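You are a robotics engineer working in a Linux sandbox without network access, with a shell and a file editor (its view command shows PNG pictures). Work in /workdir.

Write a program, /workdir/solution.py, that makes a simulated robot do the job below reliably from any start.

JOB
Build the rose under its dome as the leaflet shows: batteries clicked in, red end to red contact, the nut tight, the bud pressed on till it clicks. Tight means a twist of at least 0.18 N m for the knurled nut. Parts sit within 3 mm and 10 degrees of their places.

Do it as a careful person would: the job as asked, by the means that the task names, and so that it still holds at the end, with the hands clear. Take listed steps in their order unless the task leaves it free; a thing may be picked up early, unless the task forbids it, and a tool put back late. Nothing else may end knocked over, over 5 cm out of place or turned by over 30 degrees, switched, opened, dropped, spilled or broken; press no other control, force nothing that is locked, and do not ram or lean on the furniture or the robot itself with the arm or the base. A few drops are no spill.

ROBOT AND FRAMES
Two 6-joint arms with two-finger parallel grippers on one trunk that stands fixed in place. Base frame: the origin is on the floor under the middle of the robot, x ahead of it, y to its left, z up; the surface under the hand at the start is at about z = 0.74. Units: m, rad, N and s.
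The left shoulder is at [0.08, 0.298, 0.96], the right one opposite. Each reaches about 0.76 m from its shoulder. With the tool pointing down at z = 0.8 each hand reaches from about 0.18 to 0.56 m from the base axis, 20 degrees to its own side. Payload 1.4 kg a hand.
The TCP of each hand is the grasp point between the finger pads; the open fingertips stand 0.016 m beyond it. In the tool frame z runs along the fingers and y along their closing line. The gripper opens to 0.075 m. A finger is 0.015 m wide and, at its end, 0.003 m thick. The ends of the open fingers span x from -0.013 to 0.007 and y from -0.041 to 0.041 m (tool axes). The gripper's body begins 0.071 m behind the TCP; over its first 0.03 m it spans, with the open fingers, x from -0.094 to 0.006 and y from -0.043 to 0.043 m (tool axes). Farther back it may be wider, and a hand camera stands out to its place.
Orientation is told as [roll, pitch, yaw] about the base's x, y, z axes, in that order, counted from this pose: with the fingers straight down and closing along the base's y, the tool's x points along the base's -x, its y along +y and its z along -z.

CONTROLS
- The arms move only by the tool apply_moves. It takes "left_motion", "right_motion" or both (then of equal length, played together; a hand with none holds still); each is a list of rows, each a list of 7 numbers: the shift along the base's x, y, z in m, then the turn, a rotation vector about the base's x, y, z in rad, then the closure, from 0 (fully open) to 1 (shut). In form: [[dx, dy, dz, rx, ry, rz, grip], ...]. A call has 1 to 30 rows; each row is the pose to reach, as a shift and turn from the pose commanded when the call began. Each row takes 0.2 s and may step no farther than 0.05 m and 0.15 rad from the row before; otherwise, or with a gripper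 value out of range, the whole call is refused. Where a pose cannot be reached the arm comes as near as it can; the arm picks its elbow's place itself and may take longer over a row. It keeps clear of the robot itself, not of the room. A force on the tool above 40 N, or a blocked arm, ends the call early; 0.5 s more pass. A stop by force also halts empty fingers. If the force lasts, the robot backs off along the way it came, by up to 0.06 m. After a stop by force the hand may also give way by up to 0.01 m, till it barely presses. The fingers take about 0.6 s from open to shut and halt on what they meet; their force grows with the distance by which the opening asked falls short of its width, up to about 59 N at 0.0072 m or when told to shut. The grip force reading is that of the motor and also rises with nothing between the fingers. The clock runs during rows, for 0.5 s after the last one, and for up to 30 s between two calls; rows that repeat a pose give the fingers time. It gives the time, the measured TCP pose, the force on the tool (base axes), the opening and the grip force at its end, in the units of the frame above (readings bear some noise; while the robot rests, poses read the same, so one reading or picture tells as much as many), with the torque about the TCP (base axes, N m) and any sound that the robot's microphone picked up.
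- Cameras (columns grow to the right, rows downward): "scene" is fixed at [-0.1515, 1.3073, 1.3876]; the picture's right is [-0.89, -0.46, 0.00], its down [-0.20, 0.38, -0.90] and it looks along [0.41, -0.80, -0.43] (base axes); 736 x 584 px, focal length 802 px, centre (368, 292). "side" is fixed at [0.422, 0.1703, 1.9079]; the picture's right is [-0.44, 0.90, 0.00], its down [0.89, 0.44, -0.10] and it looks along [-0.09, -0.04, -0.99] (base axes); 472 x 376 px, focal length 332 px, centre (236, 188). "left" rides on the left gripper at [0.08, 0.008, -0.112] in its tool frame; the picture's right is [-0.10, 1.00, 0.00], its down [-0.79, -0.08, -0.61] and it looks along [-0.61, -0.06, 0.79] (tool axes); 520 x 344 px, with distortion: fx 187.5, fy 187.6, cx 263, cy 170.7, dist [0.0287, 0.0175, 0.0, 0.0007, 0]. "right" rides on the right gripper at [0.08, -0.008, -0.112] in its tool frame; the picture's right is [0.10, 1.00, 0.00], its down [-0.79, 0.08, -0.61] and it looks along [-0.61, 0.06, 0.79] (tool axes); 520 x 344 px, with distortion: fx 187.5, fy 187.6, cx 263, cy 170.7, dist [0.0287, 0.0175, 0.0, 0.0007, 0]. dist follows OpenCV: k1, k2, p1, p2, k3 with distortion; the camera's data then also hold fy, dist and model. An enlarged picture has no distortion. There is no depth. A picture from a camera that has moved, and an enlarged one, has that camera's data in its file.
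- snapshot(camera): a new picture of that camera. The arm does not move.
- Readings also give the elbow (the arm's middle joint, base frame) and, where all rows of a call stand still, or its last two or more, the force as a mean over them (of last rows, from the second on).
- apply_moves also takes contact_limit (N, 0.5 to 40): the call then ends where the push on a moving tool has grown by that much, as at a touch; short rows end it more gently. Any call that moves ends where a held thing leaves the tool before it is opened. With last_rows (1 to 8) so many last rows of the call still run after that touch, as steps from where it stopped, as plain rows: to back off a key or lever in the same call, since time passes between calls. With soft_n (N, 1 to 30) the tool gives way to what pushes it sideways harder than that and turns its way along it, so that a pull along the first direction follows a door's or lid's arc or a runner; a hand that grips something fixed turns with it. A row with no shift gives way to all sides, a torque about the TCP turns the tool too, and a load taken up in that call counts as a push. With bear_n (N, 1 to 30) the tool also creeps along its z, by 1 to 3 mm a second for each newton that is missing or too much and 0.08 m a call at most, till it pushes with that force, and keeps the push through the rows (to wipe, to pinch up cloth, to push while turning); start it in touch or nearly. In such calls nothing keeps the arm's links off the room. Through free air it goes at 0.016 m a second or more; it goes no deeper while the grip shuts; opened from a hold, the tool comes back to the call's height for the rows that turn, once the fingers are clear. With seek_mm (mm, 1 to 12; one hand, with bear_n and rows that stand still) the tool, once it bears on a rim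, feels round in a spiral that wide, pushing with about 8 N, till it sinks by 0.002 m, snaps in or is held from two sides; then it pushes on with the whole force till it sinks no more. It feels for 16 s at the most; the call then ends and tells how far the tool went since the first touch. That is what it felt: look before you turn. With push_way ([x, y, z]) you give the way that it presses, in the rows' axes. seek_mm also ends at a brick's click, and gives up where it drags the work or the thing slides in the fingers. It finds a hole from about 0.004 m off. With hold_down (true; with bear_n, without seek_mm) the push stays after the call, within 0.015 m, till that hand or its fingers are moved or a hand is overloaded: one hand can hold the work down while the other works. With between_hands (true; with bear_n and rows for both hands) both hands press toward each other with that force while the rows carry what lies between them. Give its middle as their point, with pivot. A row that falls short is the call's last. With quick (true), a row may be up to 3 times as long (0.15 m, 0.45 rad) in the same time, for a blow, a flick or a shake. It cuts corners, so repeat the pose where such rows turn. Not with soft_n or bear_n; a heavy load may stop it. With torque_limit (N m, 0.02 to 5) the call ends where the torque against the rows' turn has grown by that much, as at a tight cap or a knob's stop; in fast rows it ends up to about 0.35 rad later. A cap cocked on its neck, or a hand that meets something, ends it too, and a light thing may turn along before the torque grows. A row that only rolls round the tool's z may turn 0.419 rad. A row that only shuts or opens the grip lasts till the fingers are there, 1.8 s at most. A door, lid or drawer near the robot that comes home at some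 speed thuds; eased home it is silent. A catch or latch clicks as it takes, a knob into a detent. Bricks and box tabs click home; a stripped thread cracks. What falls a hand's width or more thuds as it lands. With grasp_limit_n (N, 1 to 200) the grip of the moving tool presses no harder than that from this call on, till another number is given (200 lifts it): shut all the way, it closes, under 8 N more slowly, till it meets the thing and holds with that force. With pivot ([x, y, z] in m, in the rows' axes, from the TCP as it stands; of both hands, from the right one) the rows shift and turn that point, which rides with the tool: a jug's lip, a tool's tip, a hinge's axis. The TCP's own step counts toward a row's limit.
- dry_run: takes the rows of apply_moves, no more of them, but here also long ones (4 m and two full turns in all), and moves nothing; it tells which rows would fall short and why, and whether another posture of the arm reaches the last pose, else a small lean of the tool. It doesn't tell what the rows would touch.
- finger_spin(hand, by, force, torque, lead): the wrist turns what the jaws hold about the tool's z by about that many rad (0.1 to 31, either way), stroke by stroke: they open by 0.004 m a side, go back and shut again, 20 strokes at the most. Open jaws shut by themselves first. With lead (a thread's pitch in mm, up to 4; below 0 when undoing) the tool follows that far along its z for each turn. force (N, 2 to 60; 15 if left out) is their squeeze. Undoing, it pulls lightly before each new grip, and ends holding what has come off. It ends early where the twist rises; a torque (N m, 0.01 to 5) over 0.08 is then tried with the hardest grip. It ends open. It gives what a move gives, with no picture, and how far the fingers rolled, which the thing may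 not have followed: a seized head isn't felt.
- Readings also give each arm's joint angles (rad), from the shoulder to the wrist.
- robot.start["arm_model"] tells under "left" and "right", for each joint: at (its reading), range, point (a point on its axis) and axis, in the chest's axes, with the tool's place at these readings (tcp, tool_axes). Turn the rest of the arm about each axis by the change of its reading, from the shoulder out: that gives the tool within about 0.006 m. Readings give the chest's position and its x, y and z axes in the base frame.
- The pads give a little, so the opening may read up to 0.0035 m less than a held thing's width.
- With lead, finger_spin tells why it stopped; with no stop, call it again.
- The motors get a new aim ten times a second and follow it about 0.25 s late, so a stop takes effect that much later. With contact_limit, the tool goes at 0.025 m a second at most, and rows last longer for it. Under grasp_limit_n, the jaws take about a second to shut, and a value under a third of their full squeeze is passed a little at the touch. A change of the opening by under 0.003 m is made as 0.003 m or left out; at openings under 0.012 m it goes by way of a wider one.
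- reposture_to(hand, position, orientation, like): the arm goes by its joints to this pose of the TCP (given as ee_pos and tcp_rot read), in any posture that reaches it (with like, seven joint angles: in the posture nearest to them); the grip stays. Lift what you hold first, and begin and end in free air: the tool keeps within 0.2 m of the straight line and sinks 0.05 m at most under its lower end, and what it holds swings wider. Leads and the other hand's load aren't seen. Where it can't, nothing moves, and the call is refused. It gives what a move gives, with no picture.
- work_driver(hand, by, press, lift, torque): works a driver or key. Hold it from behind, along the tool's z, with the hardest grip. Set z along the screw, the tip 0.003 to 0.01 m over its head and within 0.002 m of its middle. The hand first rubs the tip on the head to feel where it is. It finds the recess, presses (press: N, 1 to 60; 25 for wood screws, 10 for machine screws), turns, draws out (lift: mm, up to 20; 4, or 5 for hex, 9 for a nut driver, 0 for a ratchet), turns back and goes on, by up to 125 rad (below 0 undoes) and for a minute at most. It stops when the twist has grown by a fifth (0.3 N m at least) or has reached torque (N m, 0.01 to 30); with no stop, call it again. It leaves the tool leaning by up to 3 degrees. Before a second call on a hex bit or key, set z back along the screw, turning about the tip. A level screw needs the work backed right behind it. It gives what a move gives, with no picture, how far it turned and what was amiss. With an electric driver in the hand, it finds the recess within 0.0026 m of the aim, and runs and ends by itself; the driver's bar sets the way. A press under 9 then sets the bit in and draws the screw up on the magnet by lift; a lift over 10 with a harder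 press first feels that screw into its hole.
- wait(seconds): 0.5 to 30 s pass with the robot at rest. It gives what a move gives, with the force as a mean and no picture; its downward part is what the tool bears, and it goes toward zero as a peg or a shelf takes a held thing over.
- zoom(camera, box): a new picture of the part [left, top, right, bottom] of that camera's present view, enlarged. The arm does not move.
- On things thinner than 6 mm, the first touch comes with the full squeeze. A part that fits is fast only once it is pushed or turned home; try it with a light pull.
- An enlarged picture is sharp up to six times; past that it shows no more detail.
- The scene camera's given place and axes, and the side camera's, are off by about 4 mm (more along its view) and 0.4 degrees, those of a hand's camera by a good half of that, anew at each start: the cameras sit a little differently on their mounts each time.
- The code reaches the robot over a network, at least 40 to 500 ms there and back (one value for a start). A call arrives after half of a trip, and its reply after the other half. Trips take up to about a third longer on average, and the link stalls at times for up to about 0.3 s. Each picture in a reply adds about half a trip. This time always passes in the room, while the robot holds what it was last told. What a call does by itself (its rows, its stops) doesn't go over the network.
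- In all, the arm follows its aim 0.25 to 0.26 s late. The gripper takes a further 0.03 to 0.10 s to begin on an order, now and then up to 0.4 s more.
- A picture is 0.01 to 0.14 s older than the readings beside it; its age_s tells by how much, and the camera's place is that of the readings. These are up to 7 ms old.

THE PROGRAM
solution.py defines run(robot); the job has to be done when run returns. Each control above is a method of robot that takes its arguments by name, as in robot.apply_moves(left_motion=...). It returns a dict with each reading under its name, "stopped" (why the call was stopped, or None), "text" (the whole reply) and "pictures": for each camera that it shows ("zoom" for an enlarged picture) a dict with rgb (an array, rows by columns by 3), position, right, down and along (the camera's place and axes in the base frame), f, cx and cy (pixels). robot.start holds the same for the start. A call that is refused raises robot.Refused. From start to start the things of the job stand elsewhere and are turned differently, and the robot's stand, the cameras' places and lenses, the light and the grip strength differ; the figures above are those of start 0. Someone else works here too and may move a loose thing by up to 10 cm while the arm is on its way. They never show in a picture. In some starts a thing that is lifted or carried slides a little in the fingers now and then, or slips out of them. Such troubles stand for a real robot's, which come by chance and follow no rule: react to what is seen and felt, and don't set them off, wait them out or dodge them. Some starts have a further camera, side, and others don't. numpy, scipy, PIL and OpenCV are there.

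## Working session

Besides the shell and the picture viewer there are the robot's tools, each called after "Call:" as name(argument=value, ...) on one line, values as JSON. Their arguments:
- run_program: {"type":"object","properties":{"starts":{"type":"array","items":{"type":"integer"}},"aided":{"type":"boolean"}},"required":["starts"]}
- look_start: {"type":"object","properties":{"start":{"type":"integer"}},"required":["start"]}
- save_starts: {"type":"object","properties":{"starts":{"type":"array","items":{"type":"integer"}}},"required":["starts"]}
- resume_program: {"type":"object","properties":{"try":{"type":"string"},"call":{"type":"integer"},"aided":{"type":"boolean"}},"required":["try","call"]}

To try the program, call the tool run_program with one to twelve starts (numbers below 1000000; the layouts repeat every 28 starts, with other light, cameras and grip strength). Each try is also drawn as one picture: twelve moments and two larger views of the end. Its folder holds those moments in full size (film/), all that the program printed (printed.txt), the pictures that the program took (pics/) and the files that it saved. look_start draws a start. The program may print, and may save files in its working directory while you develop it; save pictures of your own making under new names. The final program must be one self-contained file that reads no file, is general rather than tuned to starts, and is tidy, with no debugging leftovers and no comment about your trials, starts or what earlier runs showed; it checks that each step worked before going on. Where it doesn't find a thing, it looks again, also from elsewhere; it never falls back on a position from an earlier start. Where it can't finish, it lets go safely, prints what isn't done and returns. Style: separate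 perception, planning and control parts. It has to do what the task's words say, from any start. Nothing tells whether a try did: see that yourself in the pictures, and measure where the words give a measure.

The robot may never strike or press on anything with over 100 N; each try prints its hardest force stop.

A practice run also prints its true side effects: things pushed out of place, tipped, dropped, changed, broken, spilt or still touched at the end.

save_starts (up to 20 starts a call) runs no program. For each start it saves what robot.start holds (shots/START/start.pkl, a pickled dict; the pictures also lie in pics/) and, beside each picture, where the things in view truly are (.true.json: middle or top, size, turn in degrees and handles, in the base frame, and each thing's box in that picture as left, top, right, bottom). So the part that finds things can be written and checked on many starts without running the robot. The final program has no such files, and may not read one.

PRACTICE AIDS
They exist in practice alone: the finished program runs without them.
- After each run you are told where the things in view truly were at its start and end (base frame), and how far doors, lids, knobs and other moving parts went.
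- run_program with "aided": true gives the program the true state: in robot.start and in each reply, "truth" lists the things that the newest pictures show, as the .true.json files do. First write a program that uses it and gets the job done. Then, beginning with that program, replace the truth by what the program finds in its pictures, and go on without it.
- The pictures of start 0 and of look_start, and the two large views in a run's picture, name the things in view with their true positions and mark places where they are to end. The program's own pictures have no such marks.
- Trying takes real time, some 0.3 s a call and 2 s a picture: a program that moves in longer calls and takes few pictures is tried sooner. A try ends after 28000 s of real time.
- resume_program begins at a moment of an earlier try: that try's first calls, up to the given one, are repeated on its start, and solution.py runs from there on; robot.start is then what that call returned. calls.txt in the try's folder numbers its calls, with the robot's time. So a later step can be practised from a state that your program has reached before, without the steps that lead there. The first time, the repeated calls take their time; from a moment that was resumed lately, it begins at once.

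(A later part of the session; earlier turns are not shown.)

```bash
cd /workdir && wc -l src/*.py dev/*.py && cat src/leaflet.py src/screwing.py src/fitter.py
```

```text
    84 src/armmodel.py
   175 src/bench.py
   220 src/calibration.py
    69 src/cameras.py
   152 src/collision.py
    54 src/colours.py
   213 src/control.py
   118 src/fitter.py
   179 src/fitting.py
   106 src/geometry.py
   109 src/grasps.py
   100 src/kinematics.py
    46 src/leaflet.py
   104 src/meshes.py
   289 src/planner.py
    51 src/robotshape.py
    67 src/screwing.py
   160 src/shapes.py
   125 src/sight.py
   190 src/skills.py
   218 src/spotting.py
    70 src/survey.py
   126 src/views.py
    81 dev/basic.py
    31 dev/calib_log.py
     8 dev/colors.py
    60 dev/d_survey.py
    53 dev/devjob.py
    16 dev/draw.py
     9 dev/ed.py
    40 dev/fake.py
    43 dev/fitflex.py
    53 dev/harness.py
    17 dev/lags.py
    16 dev/layouts.py
    15 dev/look.py
     4 dev/looks.py
    23 dev/m_arm.py
    21 dev/m_base.py
    28 dev/m_boards.py
    11 dev/m_bud.py
    14 dev/m_calyx.py
    18 dev/m_dome.py
    15 dev/m_grip.py
    30 dev/m_grip2.py
    25 dev/m_grip3.py
    10 dev/m_lay.py
    25 dev/m_leaf.py
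    14 dev/m_leaflet.py
    33 dev/m_ortho.py
    34 dev/m_petal.py
    23 dev/m_petal2.py
    29 dev/m_rest.py
    50 dev/m_ring.py
    12 dev/m_stand.py
    74 dev/mfit.py
    63 dev/pba.py
    23 dev/s_battery.py
    47 dev/s_first.py
    87 dev/sfm.py
     8 dev/show.py
     7 dev/t.py
    27 dev/t_cal.py
    38 dev/t_det.py
    25 dev/t_fric.py
    24 dev/t_kin.py
    13 dev/t_off.py
    34 dev/t_plan.py
    16 dev/t_stick.py
    14 dev/t_stiff.py
    15 dev/t_x.py
  4401 total
import numpy as np
from geometry import *
from shapes import *

# ----------------------------------------------------------------------------
# The steps of the leaflet.
# ----------------------------------------------------------------------------


class Step:
    """A part's seat in the base's frame and the kind of part that takes it. Lengths are given in millimetres.

    Heights count from the seat: at the mouth the part first meets what takes it, below inside it is surely in,
    and at each of the releases it may be let go. It finds its way in from as far aside as the play.
    """

    def __init__(self, name, kind, seat, target, mouth, inside, play, releases=(0,)):
        self.name, self.kind, self.seat, self.target = name, kind, seat, target
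        self.mouth, self.inside, self.play, self.releases = mouth * MM, inside * MM, play * MM, np.array(releases) * MM
        self.entry = max(self.mouth + 20 * MM, 50 * MM - seat[2, 3])


STEM_TOP = 139


def on_stem(name, kind, height, yaw=0):
    mouth = STEM_TOP - height
    return Step(name, kind, at(z=height, yaw=yaw), STEM, mouth, mouth - 10, 1.4, np.linspace(0, mouth - 20, 4))


STEPS = [
    *[Step("battery", BATTERY, at(0, y, BATTERY_HEIGHT, pitch=90), BASE, 12, 8, 1.5) for y in (-BATTERY_SIDE, BATTERY_SIDE)],
    Step("cover", COVER, at(z=30), BASE, 24, 20, 1.4, (0, 8)),
    Step("nut", NUT, at(z=44), BASE, 10, 8, 1.2),
    Step("stem", STEM, at(z=27), BASE, 27, 23, 0.8),
    on_stem("front leaf", LEAF, 54, -90),
    on_stem("left leaf", LEAF, 68, 180),
    on_stem("right leaf", LEAF, 82),
    on_stem("calyx", CALYX, 96),
    *[Step("petal", PETAL, at(yaw=yaw) @ at(PETAL_CIRCLE, 0, 115), CALYX, 12, 8, 1.0) for yaw in (0, 90, 180, 270)],
    Step("large ring", LARGE_RING, at(z=115), STEM, 24, 19, 2.5, (0, 4, 8, 13)),
    Step("small ring", SMALL_RING, at(z=123.5), STEM, 15.5, 11, 2.5, (0, 4, 8)),
    Step("bud", BUD, at(z=132), STEM, 7, 5, 1.5),
    Step("dome", DOME, at(z=30), BASE, 6, 3, 3),
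]
STEPS[-1].entry = 157 * MM
import numpy as np
from geometry import *
from kinematics import *
from armmodel import *
from shapes import *
from control import *
from collision import *
from grasps import *
from planner import *
from sight import *
from skills import *

# ----------------------------------------------------------------------------
# Turning the nut down its post.
# ----------------------------------------------------------------------------
SWEEP_STEP = 5
NUT_OPENING = 41 * MM


def spun(tool, centre, angles):
    """A tool pose turned clockwise about an upright axis by each of these angles."""
    return np.array([pose(centre) @ turn(UP, -angle) @ pose(-centre) @ tool for angle in angles])


class Screwing:
    def __init__(self, hands, nut, base):
        self.hands, self.rig, self.sight, self.nut, self.base = hands, hands.rig, hands.sight, nut, base

    def open_ways(self, hand, tools):
        """Which of these poses the hand can take with the fingers open."""
        model = self.rig.arms[hand].model
        obstacles = Obstacles.of([thing.shape for thing in self.hands.bench.things if thing is not self.nut])
        joints = model.solve(tools)
        free = (model.slack(joints) > 0.08) & (model.slack(model.solve(backed(tools, 0.03))) > 0.02)
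        if free.any():
            balls = arm_balls(model, joints[free], NUT_OPENING, fine=False)
            free[free] = (obstacles.room(balls, 5 * MM) > 0.5 * MM) & (table_room(balls) > 5 * MM)
        return free

    def stroke_from(self, hand, tool):
        """The angle by which the hand can turn the nut from this pose."""
        free = self.open_ways(hand, spun(tool, self.nut.middle, np.arange(SWEEP_STEP, 360, SWEEP_STEP) * DEG))
        return np.argmin(np.r_[free, False]) * SWEEP_STEP * DEG

    def best_stroke(self):
        """The hand, the grasp at the start of a stroke and the stroke's angle."""
        strokes, angles = [], np.arange(0, 360, SWEEP_STEP) * DEG
        upright = pose(self.nut.pose[:3, 3])
        for hand in HANDS:
            for grasp in across_axis(NUT, 31, [(7.5, 5)], range(-60, 61, 10)):
                tools = spun(upright @ grasp.pose, self.nut.middle, angles)
                free = np.tile(self.open_ways(hand, tools), 2)
                lengths = [np.argmin(np.r_[free[first:], False]) - 1 for first in range(len(angles))]
                strokes.append((hand, inverse(upright) @ tools[np.argmax(lengths)], max(lengths) * SWEEP_STEP * DEG))
        return max(strokes, key=lambda stroke: stroke[2] - 0.5 * stroke[1][2, 2])

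    def twist(self, hand):
        """The torque with which the nut resists being turned clockwise."""
        lever = self.rig.arms[hand].pose[:3, 3] - self.nut.middle
        return self.rig.reply[hand + "_torque"][2] + np.cross(lever, self.rig.reply[hand + "_force"])[2]

    def turn(self, hand, angle, push, speed=1.0):
        arm = self.rig.arms[hand]
        start = arm.pose
        path = arm.paced(arm.model.solve(spun(start, self.nut.middle, np.linspace(0, angle, 40)[1:])), speed)
        self.rig.play({hand: arm.commands(path, -push * UP)})
        return start
import numpy as np
from scipy.special import expit
from geometry import *
from shapes import *
from control import *
from planner import *
from sight import *
from skills import *

# ----------------------------------------------------------------------------
# Putting a held part in its seat.
# ----------------------------------------------------------------------------


class Groping:
    """Where a hole may lie against where it was seen, given the places at which the part did not go in."""

    SPOTS = np.stack(np.meshgrid(*[np.linspace(-4, 4, 25)] * 2, [0]), -1).reshape(-1, 3) * MM

    def __init__(self, play):
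        self.finds = lambda offsets: expit((play - np.linalg.norm(offsets, axis=-1)) / (0.25 * MM))
        self.chances = (1 + (self.SPOTS ** 2).sum(1) / (1.5 * MM) ** 2) ** -2.5

    def failed(self, offset):
        self.chances *= 1 - 0.85 * self.finds(self.SPOTS - offset * (1, 1, 0))

    def best(self):
        return self.SPOTS[(self.finds(self.SPOTS[:, None] - self.SPOTS) @ self.chances).argmax()]


class Insertion:
    """One try at seating the part that a hand holds; heights count from the seat."""

    def __init__(self, hands, thing, step, target, move):
        self.hands, self.rig, self.sight = hands, hands.rig, hands.sight
        self.thing, self.step, self.target, self.move = thing, step, target, move
        self.arm, self.hand = thing.holder, move.hand
        self.seat, self.goal = inverse(target.pose) @ move.part, move.tool
        points = apply(move.part, thing.kind.mesh.points)
        self.foot = apply(inverse(move.part), points[points[:, 2] < points[:, 2].min() + MM].mean(0))

    @property
    def tip(self):
        return apply(self.thing.local, self.foot)

    @property
    def offset(self):
        """Where the part's foot is against its seat."""
        return apply(self.arm.pose, self.tip) - apply(self.goal, self.tip)

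    def at_height(self, height):
        return shifted(self.goal, height * UP)

    def aim(self, reaches):
        """Looks at the part over its seat."""
        marks = marks_on(self.thing, 0.025)
        points = np.vstack([box(marks.mean(0), 0.03), marks, box(apply(self.target.pose @ self.seat, self.foot), 0.01)])
        views = self.sight.pictures(self.hand, marks, points, 2)
        doubts = {**built_doubts(self.target), self.thing: loose(self.thing.kind, 1.5 * MM, 3 * DEG)}
        look = self.sight.examine(views, doubts, reaches)
        note("aim", look, self.thing, self.target)  # dev
        if look.agreement(self.thing) < 0.3:
            raise Trouble(f"the {self.thing.kind.name} is not in the fingers")
        look.adopt()
        self.goal = look.correction(self.arm) @ self.target.pose @ self.seat @ inverse(self.thing.local)

    def hover(self):
        over = self.step.mouth + 6 * MM
        self.hands.reach(self.hand, self.at_height(self.step.entry))
        self.rig.glide(self.hand, self.at_height(over))
        self.hands.watch(self.hand, marks_on(self.thing, 0.025))
        for _ in range(3):
            self.aim(WIDE)
            note("hover", self.offset)  # dev
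            if np.linalg.norm(self.offset[:2]) < 3 * MM and turn_angles(self.arm.pose, self.goal) < 4 * DEG:
                return
            self.rig.glide(self.hand, self.at_height(over))

    def enter(self):
        """Lowers the part until it is in the mouth."""
        step, groping = self.step, Groping(self.step.play)
        for attempt in range(10):
            aside = groping.best()
            over = shifted(self.at_height(step.mouth + 3 * MM), aside)
            self.rig.glide(self.hand, over)
            self.rig.trim(self.hand, over, self.tip, max(0.8 * step.play, MM))
            self.rig.glide(self.hand, shifted(self.at_height(step.inside - 4 * MM), aside), speed=0.06)
            note("lowered", aside, self.offset, step.mouth)  # dev
            touch = self.offset
            if self.offset[2] > step.inside:
                self.rig.press(self.hand, self.arm.pose, -6 * UP)
                note("pushed", self.offset, self.rig.heard)  # dev
            if self.offset[2] < step.inside:
                self.goal = shifted(self.goal, self.offset * (1, 1, 0))
                return
            groping.failed(touch)
            self.rig.glide(self.hand, shifted(self.at_height(step.mouth + 5 * MM), aside))
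            self.aim(NARROW)
        raise Trouble(f"the {step.name} does not go in")

    def snap(self):
        for force in (13, 20, 28):
            self.rig.press(self.hand, self.at_height(self.offset[2]), -force * UP)
            note("snap", force, self.offset, self.rig.heard)  # dev
            if "snap" in self.rig.heard or "click" in self.rig.heard:
                return True
        return False

    def lower(self):
        self.rig.glide(self.hand, self.at_height(self.move.release - 2 * MM), speed=0.15)
        note("down", self.offset, self.move.release)  # dev
        if self.offset[2] > self.move.release + 2.5 * MM:
            self.rig.press(self.hand, self.arm.pose, -5 * UP)
            note("pushed", self.offset)  # dev

    def release(self):
        self.thing.put_on(self.target, self.target.pose @ self.seat)
        self.hands.let_go(self.hand, self.thing, self.move.opening)
```

```bash
cd /workdir && cat src/skills.py dev/devjob.py dev/s_first.py
```

```text
import itertools
import numpy as np
from geometry import *
from kinematics import *
from shapes import *
from control import *
from collision import *
from grasps import *
from planner import *
from sight import *
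from leaflet import *

# ----------------------------------------------------------------------------
# Picking up, handing over and setting down.
# ----------------------------------------------------------------------------
GRIP_FORCES = {LARGE_RING: 20, SMALL_RING: 20, PETAL: 40}
LOOKOUTS = np.array(list(itertools.product((0.22, 0.36, 0.5), (-0.1, 0.08, 0.26, 0.44, 0.6), (0.98, 1.1))))


def note(*words):  # dev
    pass  # dev


class Hands:
    """What the two hands do with one part at a time."""

    def __init__(self, rig, sight, bench):
        self.rig, self.sight, self.bench, self.arms = rig, sight, bench, rig.arms
        self.grasp = None

    def load(self, hand):
        return next((thing for thing in self.bench.things if thing.holder is self.arms[hand]), None)

    def body(self, hand, joints=None, first=0):
        arm, load = self.arms[hand], self.load(hand)
        return arm_balls(arm.model, arm.joints if joints is None else joints, arm.width,
                         load and load_balls(load.kind, load.local), fine=False, first=first)

    def router(self, hand, opening=0.0):
        arm, load = self.arms[hand], self.load(hand)
        obstacles = Obstacles.of([thing.shape for thing in self.bench.things if thing is not load],
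                                 self.body(OTHER[hand])[:, :3])
        return Router(arm.model, obstacles, max(arm.width, opening), load and load_balls(load.kind, load.local))

    def travel(self, hand, joints, opening=None):
        """Moves a hand to a posture, clear of everything; tells whether there was a way."""
        arm, load = self.arms[hand], self.load(hand)
        if abs(joints - arm.joints).max() < 0.06 and opening is None:
            return True
        router = self.router(hand, opening or 0.0)
        if router.width > arm.width + 4 * MM and router.room(arm.joints) < 4 * MM:
            for higher in router.raised(arm.joints, 0.05):
                self.travel(hand, higher)
        path = router.route(arm.joints, joints)
        if path:
            self.rig.follow({hand: path}, 0.6 if load and load.kind is DOME else 1.0, opening)
        return bool(path)

    def park(self, hand):
        if not self.travel(hand, PARKED):
            raise Trouble(f"no clear way for the {hand} arm")

    def reach(self, hand, tool, opening=None):
        """Brings a hand to a pose; the other one makes way if it is empty."""
        joints, other = self.arms[hand].model.solve(tool), OTHER[hand]
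        if self.arms[hand].model.slack(joints) < -0.01:
            raise Trouble(f"the {hand} arm cannot reach there")
        crowded = not self.load(other) and Obstacles([self.body(other)[:, :3]]).room(self.body(hand, joints), 0.09) < 0.08
        if crowded or not self.travel(hand, joints, opening):
            if not self.load(other):
                self.park(other)
            if not self.travel(hand, joints, opening):
                raise Trouble(f"no clear way for the {hand} arm")

    def watch(self, main, marks, wanted=0.45):
        """Posts the other hand's camera where it sees these marks from a second side, if no camera does."""
        hand = OTHER[main]
        arm, best = self.arms[hand], self.sight.witnesses(main, marks)[0][1]
        if best > wanted:
            return
        spots = LOOKOUTS * (1, arm.chain.side, 1)
        tools = np.array([pose(spot, frame(way, np.cross(UP, way))) @ turn(UP, roll)
                          for spot, way in zip(spots, marks.mean(0) - spots) for roll in (-0.9, 0, 0.9)])
        postures = arm.model.solve(tools[strain(arm.model, tools, 0.12) < np.inf])
        router, working = self.router(hand), Obstacles([self.body(main)[:, :3]])
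        merits = [self.sight.worth_from(hand, joints, marks, main) - 0.12 * abs(joints - arm.joints) @ Router.WEIGHTS
                  for joints in postures]
        for index in np.argsort(merits)[::-1]:
            joints = postures[index]
            if merits[index] < best:
                return
            if (working.room(self.body(hand, joints), 0.07) > 0.06 and router.room(joints) > Router.MARGIN - MM
                    and self.travel(hand, joints)):
                return

    def held(self, thing):
        """The grasp by which a part is now held."""
        return Grasp(thing.kind, inverse(thing.local), self.grasp.width, places=self.grasp.places, passes=self.grasp.passes)

    def take(self, hand, thing, grasp):
        """Shuts the fingers on a part; tells whether they found it."""
        arm = self.arms[hand]
        self.rig.shut(hand, GRIP_FORCES.get(thing.kind, 200))
        note("shut", arm.width, self.rig.reply[hand + "_grip_force"])  # dev
        return -5 * MM < arm.width - grasp.width < 5 * MM

    def check_hold(self, thing):
        """Finds how the part sits in the fingers."""
        views = self.sight.pictures(thing.holder.hand, marks_on(thing), box(thing.middle, thing.kind.mesh.radius + 5 * MM))
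        turned = [thing.local @ pose(thing.kind.mesh.middle) @ at(**{axis: angle}) @ pose(-thing.kind.mesh.middle)
                  for axis in ("pitch", "roll", "yaw")[:2 + bool(thing.kind.symmetry)] for angle in (20, -20)]
        look = self.sight.best_of(views, {thing: loose(thing.kind, 2 * MM)}, thing, [thing.local] + turned)
        note("hold", look, thing)  # dev
        if look.agreement(thing) < 0.35:
            raise Trouble(f"the {thing.kind.name} is not in the fingers")
        look.adopt()

    def close_in(self, hand, goal):
        self.rig.glide(hand, backed(goal, 0.02), goal)
        self.rig.trim(hand, goal, FINGERTIP * UP, 1.5 * MM)
        note("at grasp", difference(self.arms[hand].pose, goal))  # dev

    def pick(self, thing, move):
        hand, arm, kind = move.hand, self.arms[move.hand], thing.kind
        spin = inverse(thing.pose) @ move.part
        self.reach(hand, backed(move.tool, STANDOFF), move.opening)
        views = self.sight.pictures(hand, marks_on(thing), box(thing.middle, kind.mesh.radius + 8 * MM))
        look = self.sight.examine(views, {thing: loose(kind, 2 * MM, 5 * DEG)})
        note("before pick", look, thing)  # dev
        if look.agreement(thing) < 0.45:
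            raise Trouble(f"the {kind.name} is not where it was")
        look.adopt()
        goal = look.correction(arm) @ thing.pose @ spin @ move.grasp.pose
        self.close_in(hand, goal)
        miss = difference(arm.pose, goal)[:3] @ goal[:3, :3] * (1, 0, 1)
        if not self.take(hand, thing, move.grasp):
            self.let_go(hand, thing, move.opening)
            raise Trouble(f"the fingers missed the {kind.name}")
        self.grasp = move.grasp
        thing.put_on(arm, arm.pose @ pose(-miss) @ inverse(move.grasp.settled))
        self.rig.glide(hand, *self.lifts(arm))
        self.check_hold(thing)

    def lifts(self, arm):
        """The poses by which a part is lifted clear; it is drawn in if the arm is at full stretch."""
        first = shifted(arm.pose, LIFT / 2 * UP)
        inward = unit((arm.chain.foot - first[:3, 3]) * (1, 1, 0))
        tops = np.array([shifted(first, LIFT / 2 * (UP + inward * share)) for share in (0, 0.5, 1, 2)])
        return [first, *tops[arm.model.slack(arm.model.solve(tops)) > 0.02][:1]]

    def let_go(self, hand, thing, opening):
        """Opens the fingers and draws them back until they are clear of the part."""
        arm = self.arms[hand]
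        arm.weight = 0.0
        self.rig.open_to(hand, opening)
        part, back = Obstacles([surface(*thing.shape)]), backed(arm.pose, 0.02)
        for distance in (0.03, 0.045, 0.06, 0.08):
            if arm.model.slack(arm.model.solve(backed(arm.pose, distance))) > 0:
                back = backed(arm.pose, distance)
                if part.room(moved(back, hand_balls(0.0, False))) > 8 * MM:
                    break
        self.rig.glide(hand, back, speed=0.4)

    def hand_over(self, thing, move):
        giver, taker = thing.holder, self.arms[move.hand]
        self.reach(giver.hand, move.part @ inverse(thing.local))
        self.reach(taker.hand, backed(thing.pose @ move.grasp.pose, STANDOFF), move.opening)
        points = box(thing.middle, thing.kind.mesh.radius + 8 * MM)
        look = self.sight.examine(self.sight.pictures(taker.hand, marks_on(thing), points, 2),
                                  {thing: loose(thing.kind, 1.5 * MM, 4 * DEG)})
        note("before handover", look, thing)  # dev
        if look.agreement(thing) < 0.4:
            raise Trouble(f"the {thing.kind.name} is not in the fingers")
        look.adopt()
        self.close_in(taker.hand, look.correction(taker) @ inverse(look.correction(giver)) @ thing.pose @ move.grasp.pose)
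        if not self.take(taker.hand, thing, move.grasp):
            self.let_go(taker.hand, thing, move.opening)
            raise Trouble(f"the {taker.hand} hand missed the {thing.kind.name}")
        opening, self.grasp = self.grasp.width + 12 * MM, move.grasp
        thing.put_on(taker, taker.pose @ inverse(move.grasp.settled))
        self.let_go(giver.hand, thing, opening)
        self.check_hold(thing)

    def set_down(self, thing, move):
        arm = thing.holder
        goal = move.part @ inverse(thing.local)
        self.reach(arm.hand, shifted(goal, LIFT * UP))
        self.rig.glide(arm.hand, shifted(goal, -1.5 * MM * UP))
        thing.put_on(None, move.part)
        self.let_go(arm.hand, thing, move.opening)
"""dev: notes with overlays, checkpoints"""
from draw import *
import skills
from skills import *
import fitter
from fitter import *
from calibration import *
from cameras import *
from survey import *
STATE={'rig':None,'n':0,'dir':'.'}
os.makedirs('looks',exist_ok=True) if os.getcwd().startswith('/workdir/runs') else None
def fmt(x):
    if isinstance(x,np.ndarray) and x.shape==(6,): return dfmt(x)
    if isinstance(x,np.ndarray): return str((x*1e3).round(1))
    if isinstance(x,(float,np.floating)): return '%.1f'%(x*1e3) if abs(x)<.3 else '%.1f'%x
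    return str(x)
def dfmt(d): return '[%.1f %.1f %.1f %.0fdeg]'%(*d[:3]*1e3,np.linalg.norm(d[3:])/DEG)
def show(look,title):
    ims=[]
    for v in {s[0]:0 for s in look.fit.sightings}:
        out=[o for o in look.fit.outlines if o.view is v]; k=480/v.size[0]
        im=cv2.resize(v.rgb[:,:,::-1],None,fx=k,fy=k,interpolation=cv2.INTER_AREA); im=(255*(im/255.)**0.7).astype(np.uint8)
        for o in out:
            for p,m in zip(v.pixels(apply(o.placement(),o.points))[::2],o.matched[::2]): cv2.circle(im,tuple(np.round(((p+.5)*k-.5)*8).astype(int)),5,(255,255,0) if m>.5 else (255,0,255),-1,cv2.LINE_AA,3)
        im=np.ascontiguousarray(im[::-1,::-1] if v.camera in HANDS else im[30:-30]); cv2.putText(im,title,(3,14),0,.45,(0,0,0),3); cv2.putText(im,title,(3,14),0,.45,(255,255,255),1); ims.append(im)
    for i,im in enumerate(ims): cv2.imwrite(f"{STATE['dir']}/looks/{STATE['rig'].robot.n:04d}_{STATE['n']:03d}_{i}.jpg",im)
    STATE['n']+=1
def note(*words):
    rig=STATE['rig']; out=[]; look=None
    for w in words:
        if isinstance(w,Look): look=w
        elif isinstance(w,Thing) and look: L=look.links[w]; out.append(f'{w.kind.name} {look.agreement(w):.2f} d{dfmt(difference(L.pose@pose(w.kind.mesh.middle),L.expected@pose(w.kind.mesh.middle)))}')
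        else: out.append(fmt(w))
    if look: out.append('/'.join(v.camera for v in {s[0]:0 for s in look.fit.sightings}))
    if look: show(look,f'{rig.robot.n} '+' '.join(o.split(' d[')[0] for o in out))
    line=f"[{rig.robot.n}] "+' '.join(out)
    with open(STATE['dir']+'/notes.txt','a') as f: f.write(' '.join(line.split())+'\n')
for m in list(sys.modules.values()):
    if '/workdir/src' in str(getattr(m,'__file__','')): m.note=note
def save(obj,rig,name):
    robot=rig.robot; rig.robot=None; pickle.dump(obj,open(f'ck_{robot.n:04d}_{name}.pkl','wb')); rig.robot=robot
def restore(run,call): return pickle.load(open(glob.glob(f'{path_of(run)}/ck_{call:04d}_*')[0],'rb'))
def begin(robot):
    robot=Recorder(robot); cal=Calibration(); rig=Rig(robot,cal.arms); cams=Cameras(rig,cal); STATE['rig']=rig
    import bench as B; B.print=lambda *a:None
    b=first_look(rig,cams); H=Hands(rig,Sight(rig,cams,b),b); save(H,rig,'start'); return H
def resume(robot,run,call):
    H=restore(run,call); H.rig.robot=Recorder(robot,call); STATE['rig']=H.rig; return H
def again(run,call):
    """offline: the state at a checkpoint, with the recorded replies to come"""
    H=restore(run,call); H.rig.robot=Replay(run,call); STATE['rig']=H.rig; os.makedirs('/workdir/tmp/off/looks',exist_ok=True); STATE['dir']='/workdir/tmp/off'; open('/workdir/tmp/off/notes.txt','w')
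    for f in glob.glob('/workdir/tmp/off/looks/*'): os.remove(f)
    return H
import sys; sys.path.insert(0,'/workdir/dev')
from devjob import *
def fetch(H,step):
    b=H.bench; models={h:a.model for h,a in H.arms.items()}
    plans=[(pl.pick(pl.thing.pose),pl) for pl in [Planner(models,b,t,step) for t in b.of(step.kind) if t.holder is None]]
    m,pl=min([p for p in plans if p[0]],key=lambda p:p[0].cost); th=pl.thing
    while True:
        if th.holder is None: note('PLAN',step.name,m.hand,round(m.cost,1),np.arccos(-m.tool[2,2])/DEG+1); H.pick(th,m)
        hand=th.holder.hand; p=pl.seat(hand,H.held(th))
        if p: note('seat',round(p.cost,1),np.arccos(-p.tool[2,2])/DEG+1,p.release); return th,p
        h=pl.handover(hand,H.held(th))
        if h: H.hand_over(th,h); continue
        note('stage'); H.set_down(th,pl.stage(hand,H.held(th))); m=pl.pick(th.pose)
def do(H,step):
    rig=H.rig; target=H.bench.of(step.target)[0]; th,p=fetch(H,step); I=Insertion(H,th,step,target,p); I.hover(); save((H,I),rig,step.name.replace(' ','')+'_hover'); rig.heard=''
    STATE['I']=I
    if step.kind is NUT: return
    I.enter()
    if step.kind in(BATTERY,BUD): I.snap()
    else: I.lower()
    I.release()
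    look=H.sight.examine(H.sight.pictures(p.hand,marks_on(th),box(th.middle,th.kind.mesh.radius+.01)),{**built_doubts(target),th:loose(th.kind,2*MM,4*DEG)}); note('DONE',look,th,'t',rig.reply.get('t')); save(H,rig,step.name.replace(' ',''))
def run(robot):
    H=begin(robot)
    try:
        for step in STEPS[:4]: do(H,step)
    except Trouble as e: note(str(e))
    else: nut_test(H)
def nut_test(H):
    from screwing import Screwing,spun,NUT_OPENING
    rig=H.rig; nut=H.bench.of(NUT)[0]; base=H.bench.of(BASE)[0]; I=STATE['I']; hand=I.hand; arm=I.arm
    rig.glide(hand,I.at_height(13*MM)); rig.trim(hand,I.at_height(13*MM),I.tip,MM); rig.glide(hand,I.at_height(5*MM),speed=.06); note('lowered',I.offset)
    rig.press(hand,arm.pose,-6*UP); note('pushed',I.offset,rig.heard); save((H,I),rig,'nut_on')
    S=Screwing(H,nut,base); ang=S.stroke_from(hand,arm.pose); note('stroke',ang/DEG+0.)
    def rep(tag,t0): note(tag,'turned',-difference(arm.pose,t0)[5]/DEG,'dz',arm.pose[2,3]-t0[2,3],'twist %.2f'%S.twist(hand),rig.reply[hand+'_torque'],rig.reply[hand+'_force'],rig.heard)
    def see(doubt):
        look=H.sight.examine(H.sight.pictures(hand,marks_on(nut),box(nut.middle,.06),2),{base:spread([2*MM,2*MM,.3*MM],[3e-3,3e-3,5*DEG]),nut:loose(NUT,doubt,3*DEG)}); look.adopt(); note('see',look,nut,base,apply(inverse(base.pose),nut.pose[:3,3])); return look
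    for k in range(2): t0=S.turn(hand,ang/2,3); rep('first',t0)
    rig.play({hand:arm.commands([arm.joints])}); see(1.5*MM); nut.put_on(base,nut.pose); H.let_go(hand,NUT_OPENING); see(1.5*MM); save(H,rig,'nut_first')
    hand,g,ang=S.best_stroke(); arm=H.arms[hand]; note('best',hand,ang/DEG,np.arccos(-g[2,2])/DEG+1)
    for k in range(6):
        H.reach(hand,backed(pose(nut.pose[:3,3])@g,.012),NUT_OPENING); look=see(MM); rig.glide(hand,look.correction(arm)@pose(nut.pose[:3,3])@g); rig.shut(hand,12)
        for j in range(2):
            t0=S.turn(hand,ang/2,3); rep('turn',t0)
        tw=S.twist(hand); rig.play({hand:arm.commands([arm.joints])}); rig.open_to(hand,NUT_OPENING); rig.glide(hand,backed(arm.pose,.012)); save(H,rig,'nut_stroke')
        if tw>.15: break
    see(MM)
```

```bash
cd /workdir && cat src/control.py src/shapes.py
```

```text
import numpy as np
from scipy.spatial.transform import Rotation
from geometry import *
from kinematics import *
from armmodel import *
from robotshape import *

# ----------------------------------------------------------------------------
# CONTROL: rows for the arms, with their errors and their friction made up for.
# ----------------------------------------------------------------------------
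FRICTION, FRICTION_BY_LOAD = np.array([[3.6, 1.5, 6.0, 4.3, 4.8, 4.5], [0, 1.15, 0, 0, 8.0, 0]]) * 1e-3
SAG, SAG_BY_LOAD = np.array([[-0.4, 0.8, -2.5, 1.8, 0, 0], [0, -0.28, 0, 0, -3.0, 0]]) * 1e-3
ROW_SHIFT, ROW_TURN, ROW_JOINT = 0.044, 0.13, 0.25
MOST_ROWS = 30


class Trouble(Exception):
    """A step did not go as planned."""


class Stance:
    """How an arm stands at rest: its readings, how far they lag the command, and its opening."""

    def __init__(self, model, joints, lag, width):
        self.model, self.joints, self.lag, self.width = model, joints, lag, width

    @property
    def true_joints(self):
        return self.joints + self.model.joint_errors(self.joints, self.lag)

    @property
    def tool(self):
        return self.model.tool(self.joints, self.lag)


class Arm:
    """What is known of one arm and what it was last told."""

    def __init__(self, model, reply):
        self.model, self.hand, self.chain = model, model.hand, model.chain
        self.command, self.command_known = read_tool(reply, self.hand), False
        self.closure, self.weight = 0.0, 0.0
        self.read(reply)

    def read(self, reply):
        self.reading = list(reply[self.hand + "_joint angles"])
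        joints = read_joints(reply, self.hand)
        lag = np.nan_to_num(self.chain.solve(self.command) - joints)
        self.stance = Stance(self.model, joints, lag, reply[self.hand + "_width"])

    @property
    def pose(self):
        return self.stance.tool

    @property
    def joints(self):
        return self.stance.true_joints

    @property
    def width(self):
        return self.stance.width

    def opening(self, width):
        """Sets the opening for the rows to come."""
        self.closure = float(np.clip(1 - width / FULL_OPENING, 0, 1))

    def lags(self, joints, push):
        """How far the joints lag while the tool pushes with this force, and how much more as they move."""
        weight = self.model.weight_torques(joints)
        pushing = self.chain.jacobian(joints)[:3].T @ (push + self.weight * UP)
        return SAG + SAG_BY_LOAD * weight + pushing / JOINT_STIFFNESS, FRICTION + FRICTION_BY_LOAD * abs(weight - pushing)

    def commands(self, path, pushes=None):
        """Poses to command so that the true joints pass these angles in turn, with the tool pushing so."""
        before, poses = self.joints, []
        standing, friction = self.lags(before, np.zeros(3))
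        drag = np.clip((self.stance.lag - standing) / friction, -1, 1)
        for joints, push in zip(path, np.broadcast_to(0.0 if pushes is None else pushes, (len(path), 3))):
            drag = np.clip(drag + (joints - before) / 0.002, -1, 1)
            standing, friction = self.lags(joints, push)
            lag = standing + drag * friction
            readings = joints - self.model.joint_errors(joints - self.model.values[self.model.ZERO], lag)
            poses.append(self.chain.forward(readings + lag))
            before = joints
        return poses

    def paced(self, path, speed):
        """The joint angles for each row along a path from where the arm stands; speed 1 is the fastest."""
        corners = np.vstack([self.joints, path])
        parts = np.ceil(abs(np.diff(corners, axis=0)).max(1) / 0.03 + 1e-9).astype(int)
        dense = np.vstack([np.linspace(a, b, n, endpoint=False) for a, b, n in zip(corners, corners[1:], parts)]
                          + [corners[-1]])
        tools = self.chain.forward(dense)
        steps = np.max([np.linalg.norm(np.diff(tools[:, :3, 3], axis=0), axis=1) / ROW_SHIFT,
                        turn_angles(tools[1:], tools[:-1]) / ROW_TURN,
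                        abs(np.diff(dense, axis=0)).max(1) / ROW_JOINT], 0)
        way = np.r_[0, np.cumsum(steps + 1e-9)] / speed
        shares = np.r_[0.5, np.ones(max(0, int(np.ceil(way[-1] - 1.5)))), 0.65, 0.3, 0.1]
        marks = np.cumsum(shares) / shares.sum() * way[-1]
        return np.column_stack([np.interp(marks, way, angles) for angles in dense.T])

    def within_limits(self, poses):
        """These commands, with more put in where a row would be too long."""
        rows = [self.command]
        for goal in poses:
            step = difference(goal, rows[-1])
            parts = int(max(np.linalg.norm(step[:3]) / 0.049, np.linalg.norm(step[3:]) / 0.147)) + 1
            rows += [*between(rows[-1], goal, parts + 1)[1:-1], goal] if parts > 1 else [goal]
        return rows[1:]

    def line(self, tools):
        """The joint angles on straight lines from where the tool is through these poses."""
        corners = [self.pose, *tools]
        path = self.model.solve(np.vstack([between(a, b, 9)[1:] for a, b in zip(corners, corners[1:])]))
        if self.model.slack(path).min() < -0.01:
            raise Trouble(f"the {self.hand} arm cannot reach there")
        return path


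class Rig:
    """The robot's controls."""

    def __init__(self, robot, models):
        self.robot, self.reply = robot, robot.start
        self.arms = {hand: Arm(models[hand], robot.start) for hand in HANDS}
        self.heard = ""

    def call(self, name, **arguments):
        self.reply = getattr(self.robot, name)(**arguments)
        self.heard += str(self.reply.get("heard", ""))
        return self.reply

    def read(self, hands):
        for hand in hands:
            self.arms[hand].read(self.reply)

    def stances(self):
        return {hand: arm.stance for hand, arm in self.arms.items()}

    def play(self, poses, opening=None, **options):
        """Commands these poses for each hand, a row each; gives the reason if a call ended early.

        The fingers go to the opening once the hand is under way.
        """
        poses = {hand: self.arms[hand].within_limits(goals) for hand, goals in poses.items()}
        count = max(map(len, poses.values()))
        for first in range(0, count, MOST_ROWS):
            motions = {}
            for hand, row_poses in poses.items():
                arm = self.arms[hand]
                rows = motions[hand + "_motion"] = []
                for row in range(first, min(count, first + MOST_ROWS)):
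                    goal = row_poses[min(row, len(row_poses) - 1)]
                    if opening is not None and row == min(4, count // 2):
                        arm.opening(opening)
                    rows.append([*map(float, difference(goal, arm.command)), arm.closure])
                arm.command = goal
            stopped = self.call("apply_moves", **motions, **options)["stopped"]
            if stopped or "bear_n" in options:
                for hand in poses:
                    self.arms[hand].command, self.arms[hand].command_known = read_tool(self.reply, hand), False
            self.read(poses)
            if stopped:
                return stopped
        return None

    def regain(self, hand):
        """Makes the commanded pose known again; only in free air."""
        arm = self.arms[hand]
        if not arm.command_known:
            angles = Rotation.from_matrix(arm.command[:3, :3] @ TOOL_DOWN).as_euler("xyz")
            self.call("reposture_to", hand=hand, position=arm.command[:3, 3].tolist(), orientation=angles.tolist(),
                      like=arm.reading)
            arm.command_known = True
            self.read([hand])

    def follow(self, paths, speed=1.0, opening=None):
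        """Moves the hands along paths of true joint angles."""
        stopped = self.play({hand: self.arms[hand].commands(self.arms[hand].paced(path, speed))
                             for hand, path in paths.items()}, opening)
        if stopped:
            raise Trouble(stopped)

    def glide(self, hand, *tools, speed=0.3):
        """Moves the tool in straight lines through these poses."""
        self.follow({hand: self.arms[hand].line(tools)}, speed)

    def trim(self, hand, goal, point, within):
        """Corrects the tool until this point in its frame lies where it would at the goal."""
        arm, aim = self.arms[hand], goal
        for _ in range(3):
            miss = apply(goal, point) - apply(arm.pose, point)
            if np.linalg.norm(miss * (1, 1, 0.5)) < within:
                return
            self.glide(hand, aim)
            aim = shifted(aim, 0.6 * (apply(goal, point) - apply(arm.pose, point)))

    def press(self, hand, goal, force):
        """Goes to a pose, pushes there with this force and eases off; gives the tool's pose at the height of the push."""
        arm = self.arms[hand]
        joints, rows = arm.line([goal])[-1], int(np.linalg.norm(force) / 4) + 2
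        ramp = np.r_[np.linspace(0, 1, rows + 1)[1:], 1][:, None] * force
        self.play({hand: arm.commands(np.r_[np.linspace(arm.joints, joints, rows + 1)[1:], [joints]], ramp)})
        pressed = arm.pose
        self.play({hand: arm.commands([arm.joints] * (rows // 2), np.linspace(force, 0 * force, rows // 2 + 1)[1:])})
        return pressed

    def open_to(self, hand, width):
        self.play({hand: [self.arms[hand].command]}, width)

    def shut(self, hand, force=200):
        self.arms[hand].closure = 1.0
        self.play({hand: [self.arms[hand].command]}, grasp_limit_n=force)
import numpy as np
from geometry import *
from meshes import *

# ----------------------------------------------------------------------------
# The shapes of the kit's parts and of the things on the bench, in millimetres.
# Each stands on z = 0 with its axis along z, as it does in the finished rose.
# ----------------------------------------------------------------------------
TABLE_HEIGHT = 0.74
BATTERY_SIDE, BATTERY_HEIGHT = 29, 21
PETAL_CIRCLE = 13


def at(x=0, y=0, z=0, yaw=0, pitch=0, roll=0):
    """A pose from millimetres and degrees."""
    return pose(np.array([x, y, z]) * MM, rotation(UP * yaw * DEG) @ rotation(Y_AXIS * pitch * DEG)
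                @ rotation(X_AXIS * roll * DEG))


def rod(radius, low, high, colour, square=False):
    return lathe([(0, low), (radius, low), (radius, high), (0, high)], colour, 8 if square else 12,
                 square=range(4) if square else ())


def base_shape():
    """The label faces -y and the red contacts stand on the +x side."""
    solids = [lathe([(0, 0), (76, 0), (76, 28), (73, 36), (64.5, 36), (64.5, 30), (52, 30), (52, 10), (0, 10)], BROWN, 48),
              lathe([(0, 10), (8, 10), (8, 53), (7, 54), (3.25, 54), (3.25, 27), (0, 27)], BRASS, 24, square=(4, 5))]
    for y in (-BATTERY_SIDE, BATTERY_SIDE):
        for x, colour in ((16, RED), (-16, WHITE)):
            solids.append(block((x - 2.9, y - 7.4, 10), (x + 2.9, y + 7.4, 14), DARK))
            solids += [block((x - 2.9, y + 7.4 * way, 10), (x + 2.9, y + 10.3 * way, 21.3), DARK) for way in (1, -1)]
            solids.append(block((26.3 * np.sign(x), y - 3.8, 10), (28.1 * np.sign(x), y + 3.8, 26), colour))
    return Mesh(*solids)


def battery_shape():
    """Centred on its middle, the red end up."""
    return Mesh(lathe([(0, -25), (7, -25), (7, 8.8), (7, 23.7), (2.6, 23.7), (2.6, 25.2), (0, 25.2)],
                      [DARK, DARK, RED, RED, WHITE, WHITE], 20))


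def stem_shape():
    return Mesh(lathe([(0, 0), (2.4, 0), (3, 0.8), (3, 105), (2.44, 106), (0, 106)], GREEN, 8, square=range(6)),
                lathe([(0, 105), (2.5, 105), (2.5, 110.4), (1.5, 112), (0, 112)], GREEN, 16))


def leaf_shape():
    """The blade points along +x."""
    x = np.array([8.6, 11.8, 14.9, 18.5, 21.5, 24.9, 27.8, 29.4, 31.2, 34.5, 37.6, 40.8, 44.1, 47.2, 50.1])
    half = np.array([0.5, 2.9, 6.5, 11.3, 12.1, 14.8, 13.6, 14, 14.6, 12, 11.5, 8.2, 6.4, 3.3, 0.9])
    u = (x - x[0]) / np.ptp(x)
    z = 8.63 + 8.58 * u + 4 * u * (1 - u) * (3.28 + 2.06 * u)
    blade = np.stack([np.stack([x, side * half, z + 0.28 * abs(side) * half], 1) for side in (-1, 0, 1)], 1)
    collar = lathe([(3.25, 0), (6.1, 0), (7, 0.9), (7, 13.1), (6.1, 14), (3.25, 14)], GREEN, 24, True, (0, 5))
    return Mesh(collar, sheet(blade, 1.16, GREEN), rod(1.3, 6, 9.6, GREEN).at(at(z=8.5, pitch=90)))


def calyx_shape():
    cup = lathe([(3.25, 0), (7.1, 0), (7, 2), (16.4, 6.6), (19.5, 11), (19.5, 19), (3.25, 19)], GREEN, 32, True, (0, 6))
    holes = [block((PETAL_CIRCLE - 2.25, -2.25, 18), (PETAL_CIRCLE + 2.25, 2.25, 19.02), DARK).at(at(yaw=90 * k))
             for k in range(4)]
    return Mesh(cup, *holes)


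def petal_wall(up, across):
    """Points of a petal's wall for shares up (0 to 1) and across (-1 to 1); the tab's root is the origin."""
    t = up * (1 - 0.23 * across ** 2 - 0.02 * across ** 4)
    radius = 14.86 + 13.59 * t ** 0.72 + 4 * t * (1 - t) * (11.64 - 3.86 * t) + 14.28 * t ** 6
    angle = np.interp(up, [0, 0.1, 0.2, 0.3, 0.4, 1], [10.3, 24, 32.3, 37.2, 39.5, 39.8]) * across * DEG
    return np.stack([radius * np.cos(angle) - PETAL_CIRCLE, radius * np.sin(angle), 0.68 + 39.56 * t], -1)


def petal_shape():
    """The flower's outside is +x."""
    wall = petal_wall(np.linspace(0, 1, 11)[:, None], np.linspace(-1, 1, 9))
    tab = lathe([(0, -12), (1.1, -12), (2, -11.1), (2, 1.5), (0, 1.5)], RED, 8, square=range(5))
    return Mesh(sheet(wall, 1.33, RED), tab)


def ring_shape(lobes, height, radius, half_angle, bulge, overlap):
    across = np.linspace(-1, 1, 7)
    t = np.linspace(0, 1, 7)[:, None] ** 1.3 * (1 - 0.2 * across ** 2)
    out = (7.5 + (radius - 7.5) * np.sin(t * np.pi / 2) + 4 * t * (1 - t) * bulge * (1.85 - 1.7 * t)
           + across * (overlap + (1 - overlap) * t))
    angle = half_angle * DEG * across
    wall = np.stack([out * np.cos(angle), out * np.sin(angle), 3.7 + (height - 3.7) * t], -1)
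    hub = lathe([(4.47, 0), (7.5, 0), (7.5, 8.5), (4.47, 8.5)], RED, 16, True)
    return Mesh(hub, *[sheet(wall, 1, RED).at(at(yaw=360 * k / lobes)) for k in range(lobes)])


def dome_shape():
    crown = [(61 * np.cos(t), 112 + 48 * np.sin(t)) for t in np.linspace(0, np.pi / 2, 8)]
    knob = [(0, 159.2), (10.8, 159.2), (6.8, 162.9), (6.8, 167), (11.8, 170), (11.8, 180), (9.3, 182), (0, 182)]
    return Mesh(lathe([(61, 0)] + crown, GLASS, 40), lathe(knob, BRASS, 24))


def far_board_shape():
    return Mesh(block((-55, -135, 0), (55, 135, 16), WOOD), *[rod(4, 15, 28, WOOD).at(at(-30, y)) for y in (-10, 90)])


def near_board_shape():
    pegs = [(-30, -47.5, 3, 26), (-30, 37.5, 3, 26), (-30, 122.5, 3, 26), (30, 57.5, 3, 21), (30, -52.5, 2.2, 18)]
    return Mesh(block((-55, -137.5, 0), (55, 137.5, 12), WOOD),
                *[rod(half, 11, top, WOOD, True).at(at(x, y)) for x, y, half, top in pegs])


def cradle_shape():
    return Mesh(block((-40, -35, 0), (40, 35, 8), WOOD),
                *[block((x - 1.5, y - 3, 7), (x + 1.5, y + 3, 15.5), WOOD) for x in (-31, -13, 13, 31) for y in (-16, 16)])


def tray_shape():
    corners = np.array([(-1, -1, 0), (1, -1, 0), (1, 1, 0), (-1, 1, 0)])
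    return Mesh(capped([corners * (48 - inset, 58.5 - inset, 0) + (0, 0, z)
                        for inset, z in ((0, 0), (0, 23), (2.5, 23), (2.5, 3))], RED))


def leaflet_shape():
    """The stand with a margin round it; the sheet's lower edge lies along y and leans back toward +x."""
    section = [(-6, 0), (-6, 4), (150, 275), (175, 275), (200, 0)]
    return Mesh(capped([[(x, y, z) for x, z in section] for y in (-235, 235)], WHITE))


class Kind:
    """A sort of thing: its shape, its main colour, its symmetry about z (0 for round) and how it tends to lie."""

    def __init__(self, name, mesh, colour, symmetry=1, rests=((0, 0),), count=1):
        self.name, self.mesh, self.colour, self.symmetry, self.count = name, mesh, colour, symmetry, count
        self.rests = [at(pitch=pitch) @ at(yaw=spin) for pitch, spin in rests]
        for rest in self.rests:
            rest[2, 3] = -apply(rest, mesh.points)[:, 2].min()
        count = symmetry if 0 < symmetry < 5 and symmetry != 3 else 24
        self.turns = np.array([at(yaw=360 * k / count) for k in range(count)])

    def unrest(self, transform):
        """The angle by which a pose leans from the nearest way in which this kind tends to lie."""
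        if self.symmetry == 1:
            return min(np.arccos(np.clip(rest[2, :3] @ transform[2, :3], -1, 1)) for rest in self.rests)
        return min(abs(np.arccos(rest[2, 2]) - np.arccos(np.clip(transform[2, 2], -1, 1))) for rest in self.rests)


BASE = Kind("base", base_shape(), BROWN)
BATTERY = Kind("battery", battery_shape(), RED, 0, [(90, 0)], 2)
COVER = Kind("cover", Mesh(lathe([(8.6, 0), (56, 0), (56, 4), (17, 4), (15, 14), (8.6, 14)], GREEN, 40, True)), GREEN, 0)
NUT = Kind("nut", Mesh(lathe([(8.4, 0), (15.5, 0), (15.5, 8.4), (14.5, 9.4), (8.4, 9.4)], BRASS, 32, True)), BRASS, 0)
STEM = Kind("stem", stem_shape(), GREEN, 4)
LEAF = Kind("leaf", leaf_shape(), GREEN, 1, [(21, 0), (23.5, 28), (23.5, -28)], 3)
CALYX = Kind("calyx", calyx_shape(), GREEN, 4)
PETAL = Kind("petal", petal_shape(), RED, 1, [(65.5, 9), (65.5, -9)], 4)
LARGE_RING = Kind("large ring", ring_shape(5, 40, 25.5, 46.1, 2.95, 0.26), RED, 5)
SMALL_RING = Kind("small ring", ring_shape(3, 35, 17.5, 76.8, 1.45, 0.09), RED, 3)
BUD = Kind("bud", Mesh(lathe([(0, 7), (2.6, 7), (2.6, 0.8), (3.4, 0), (6.2, 0), (6.9, 6), (8.5, 14), (8.5, 25.7),
                              (4, 34), (0, 34)], PINK, 20)), PINK, 0, [(90, 0), (0, 0)])
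DOME = Kind("dome", dome_shape(), BRASS, 0)
FAR_BOARD = Kind("far board", far_board_shape(), WOOD)
NEAR_BOARD = Kind("near board", near_board_shape(), WOOD)
CRADLE = Kind("cradle", cradle_shape(), WOOD, 2)
TRAY = Kind("tray", tray_shape(), RED, 2)
LEAFLET = Kind("leaflet", leaflet_shape(), WHITE)
```

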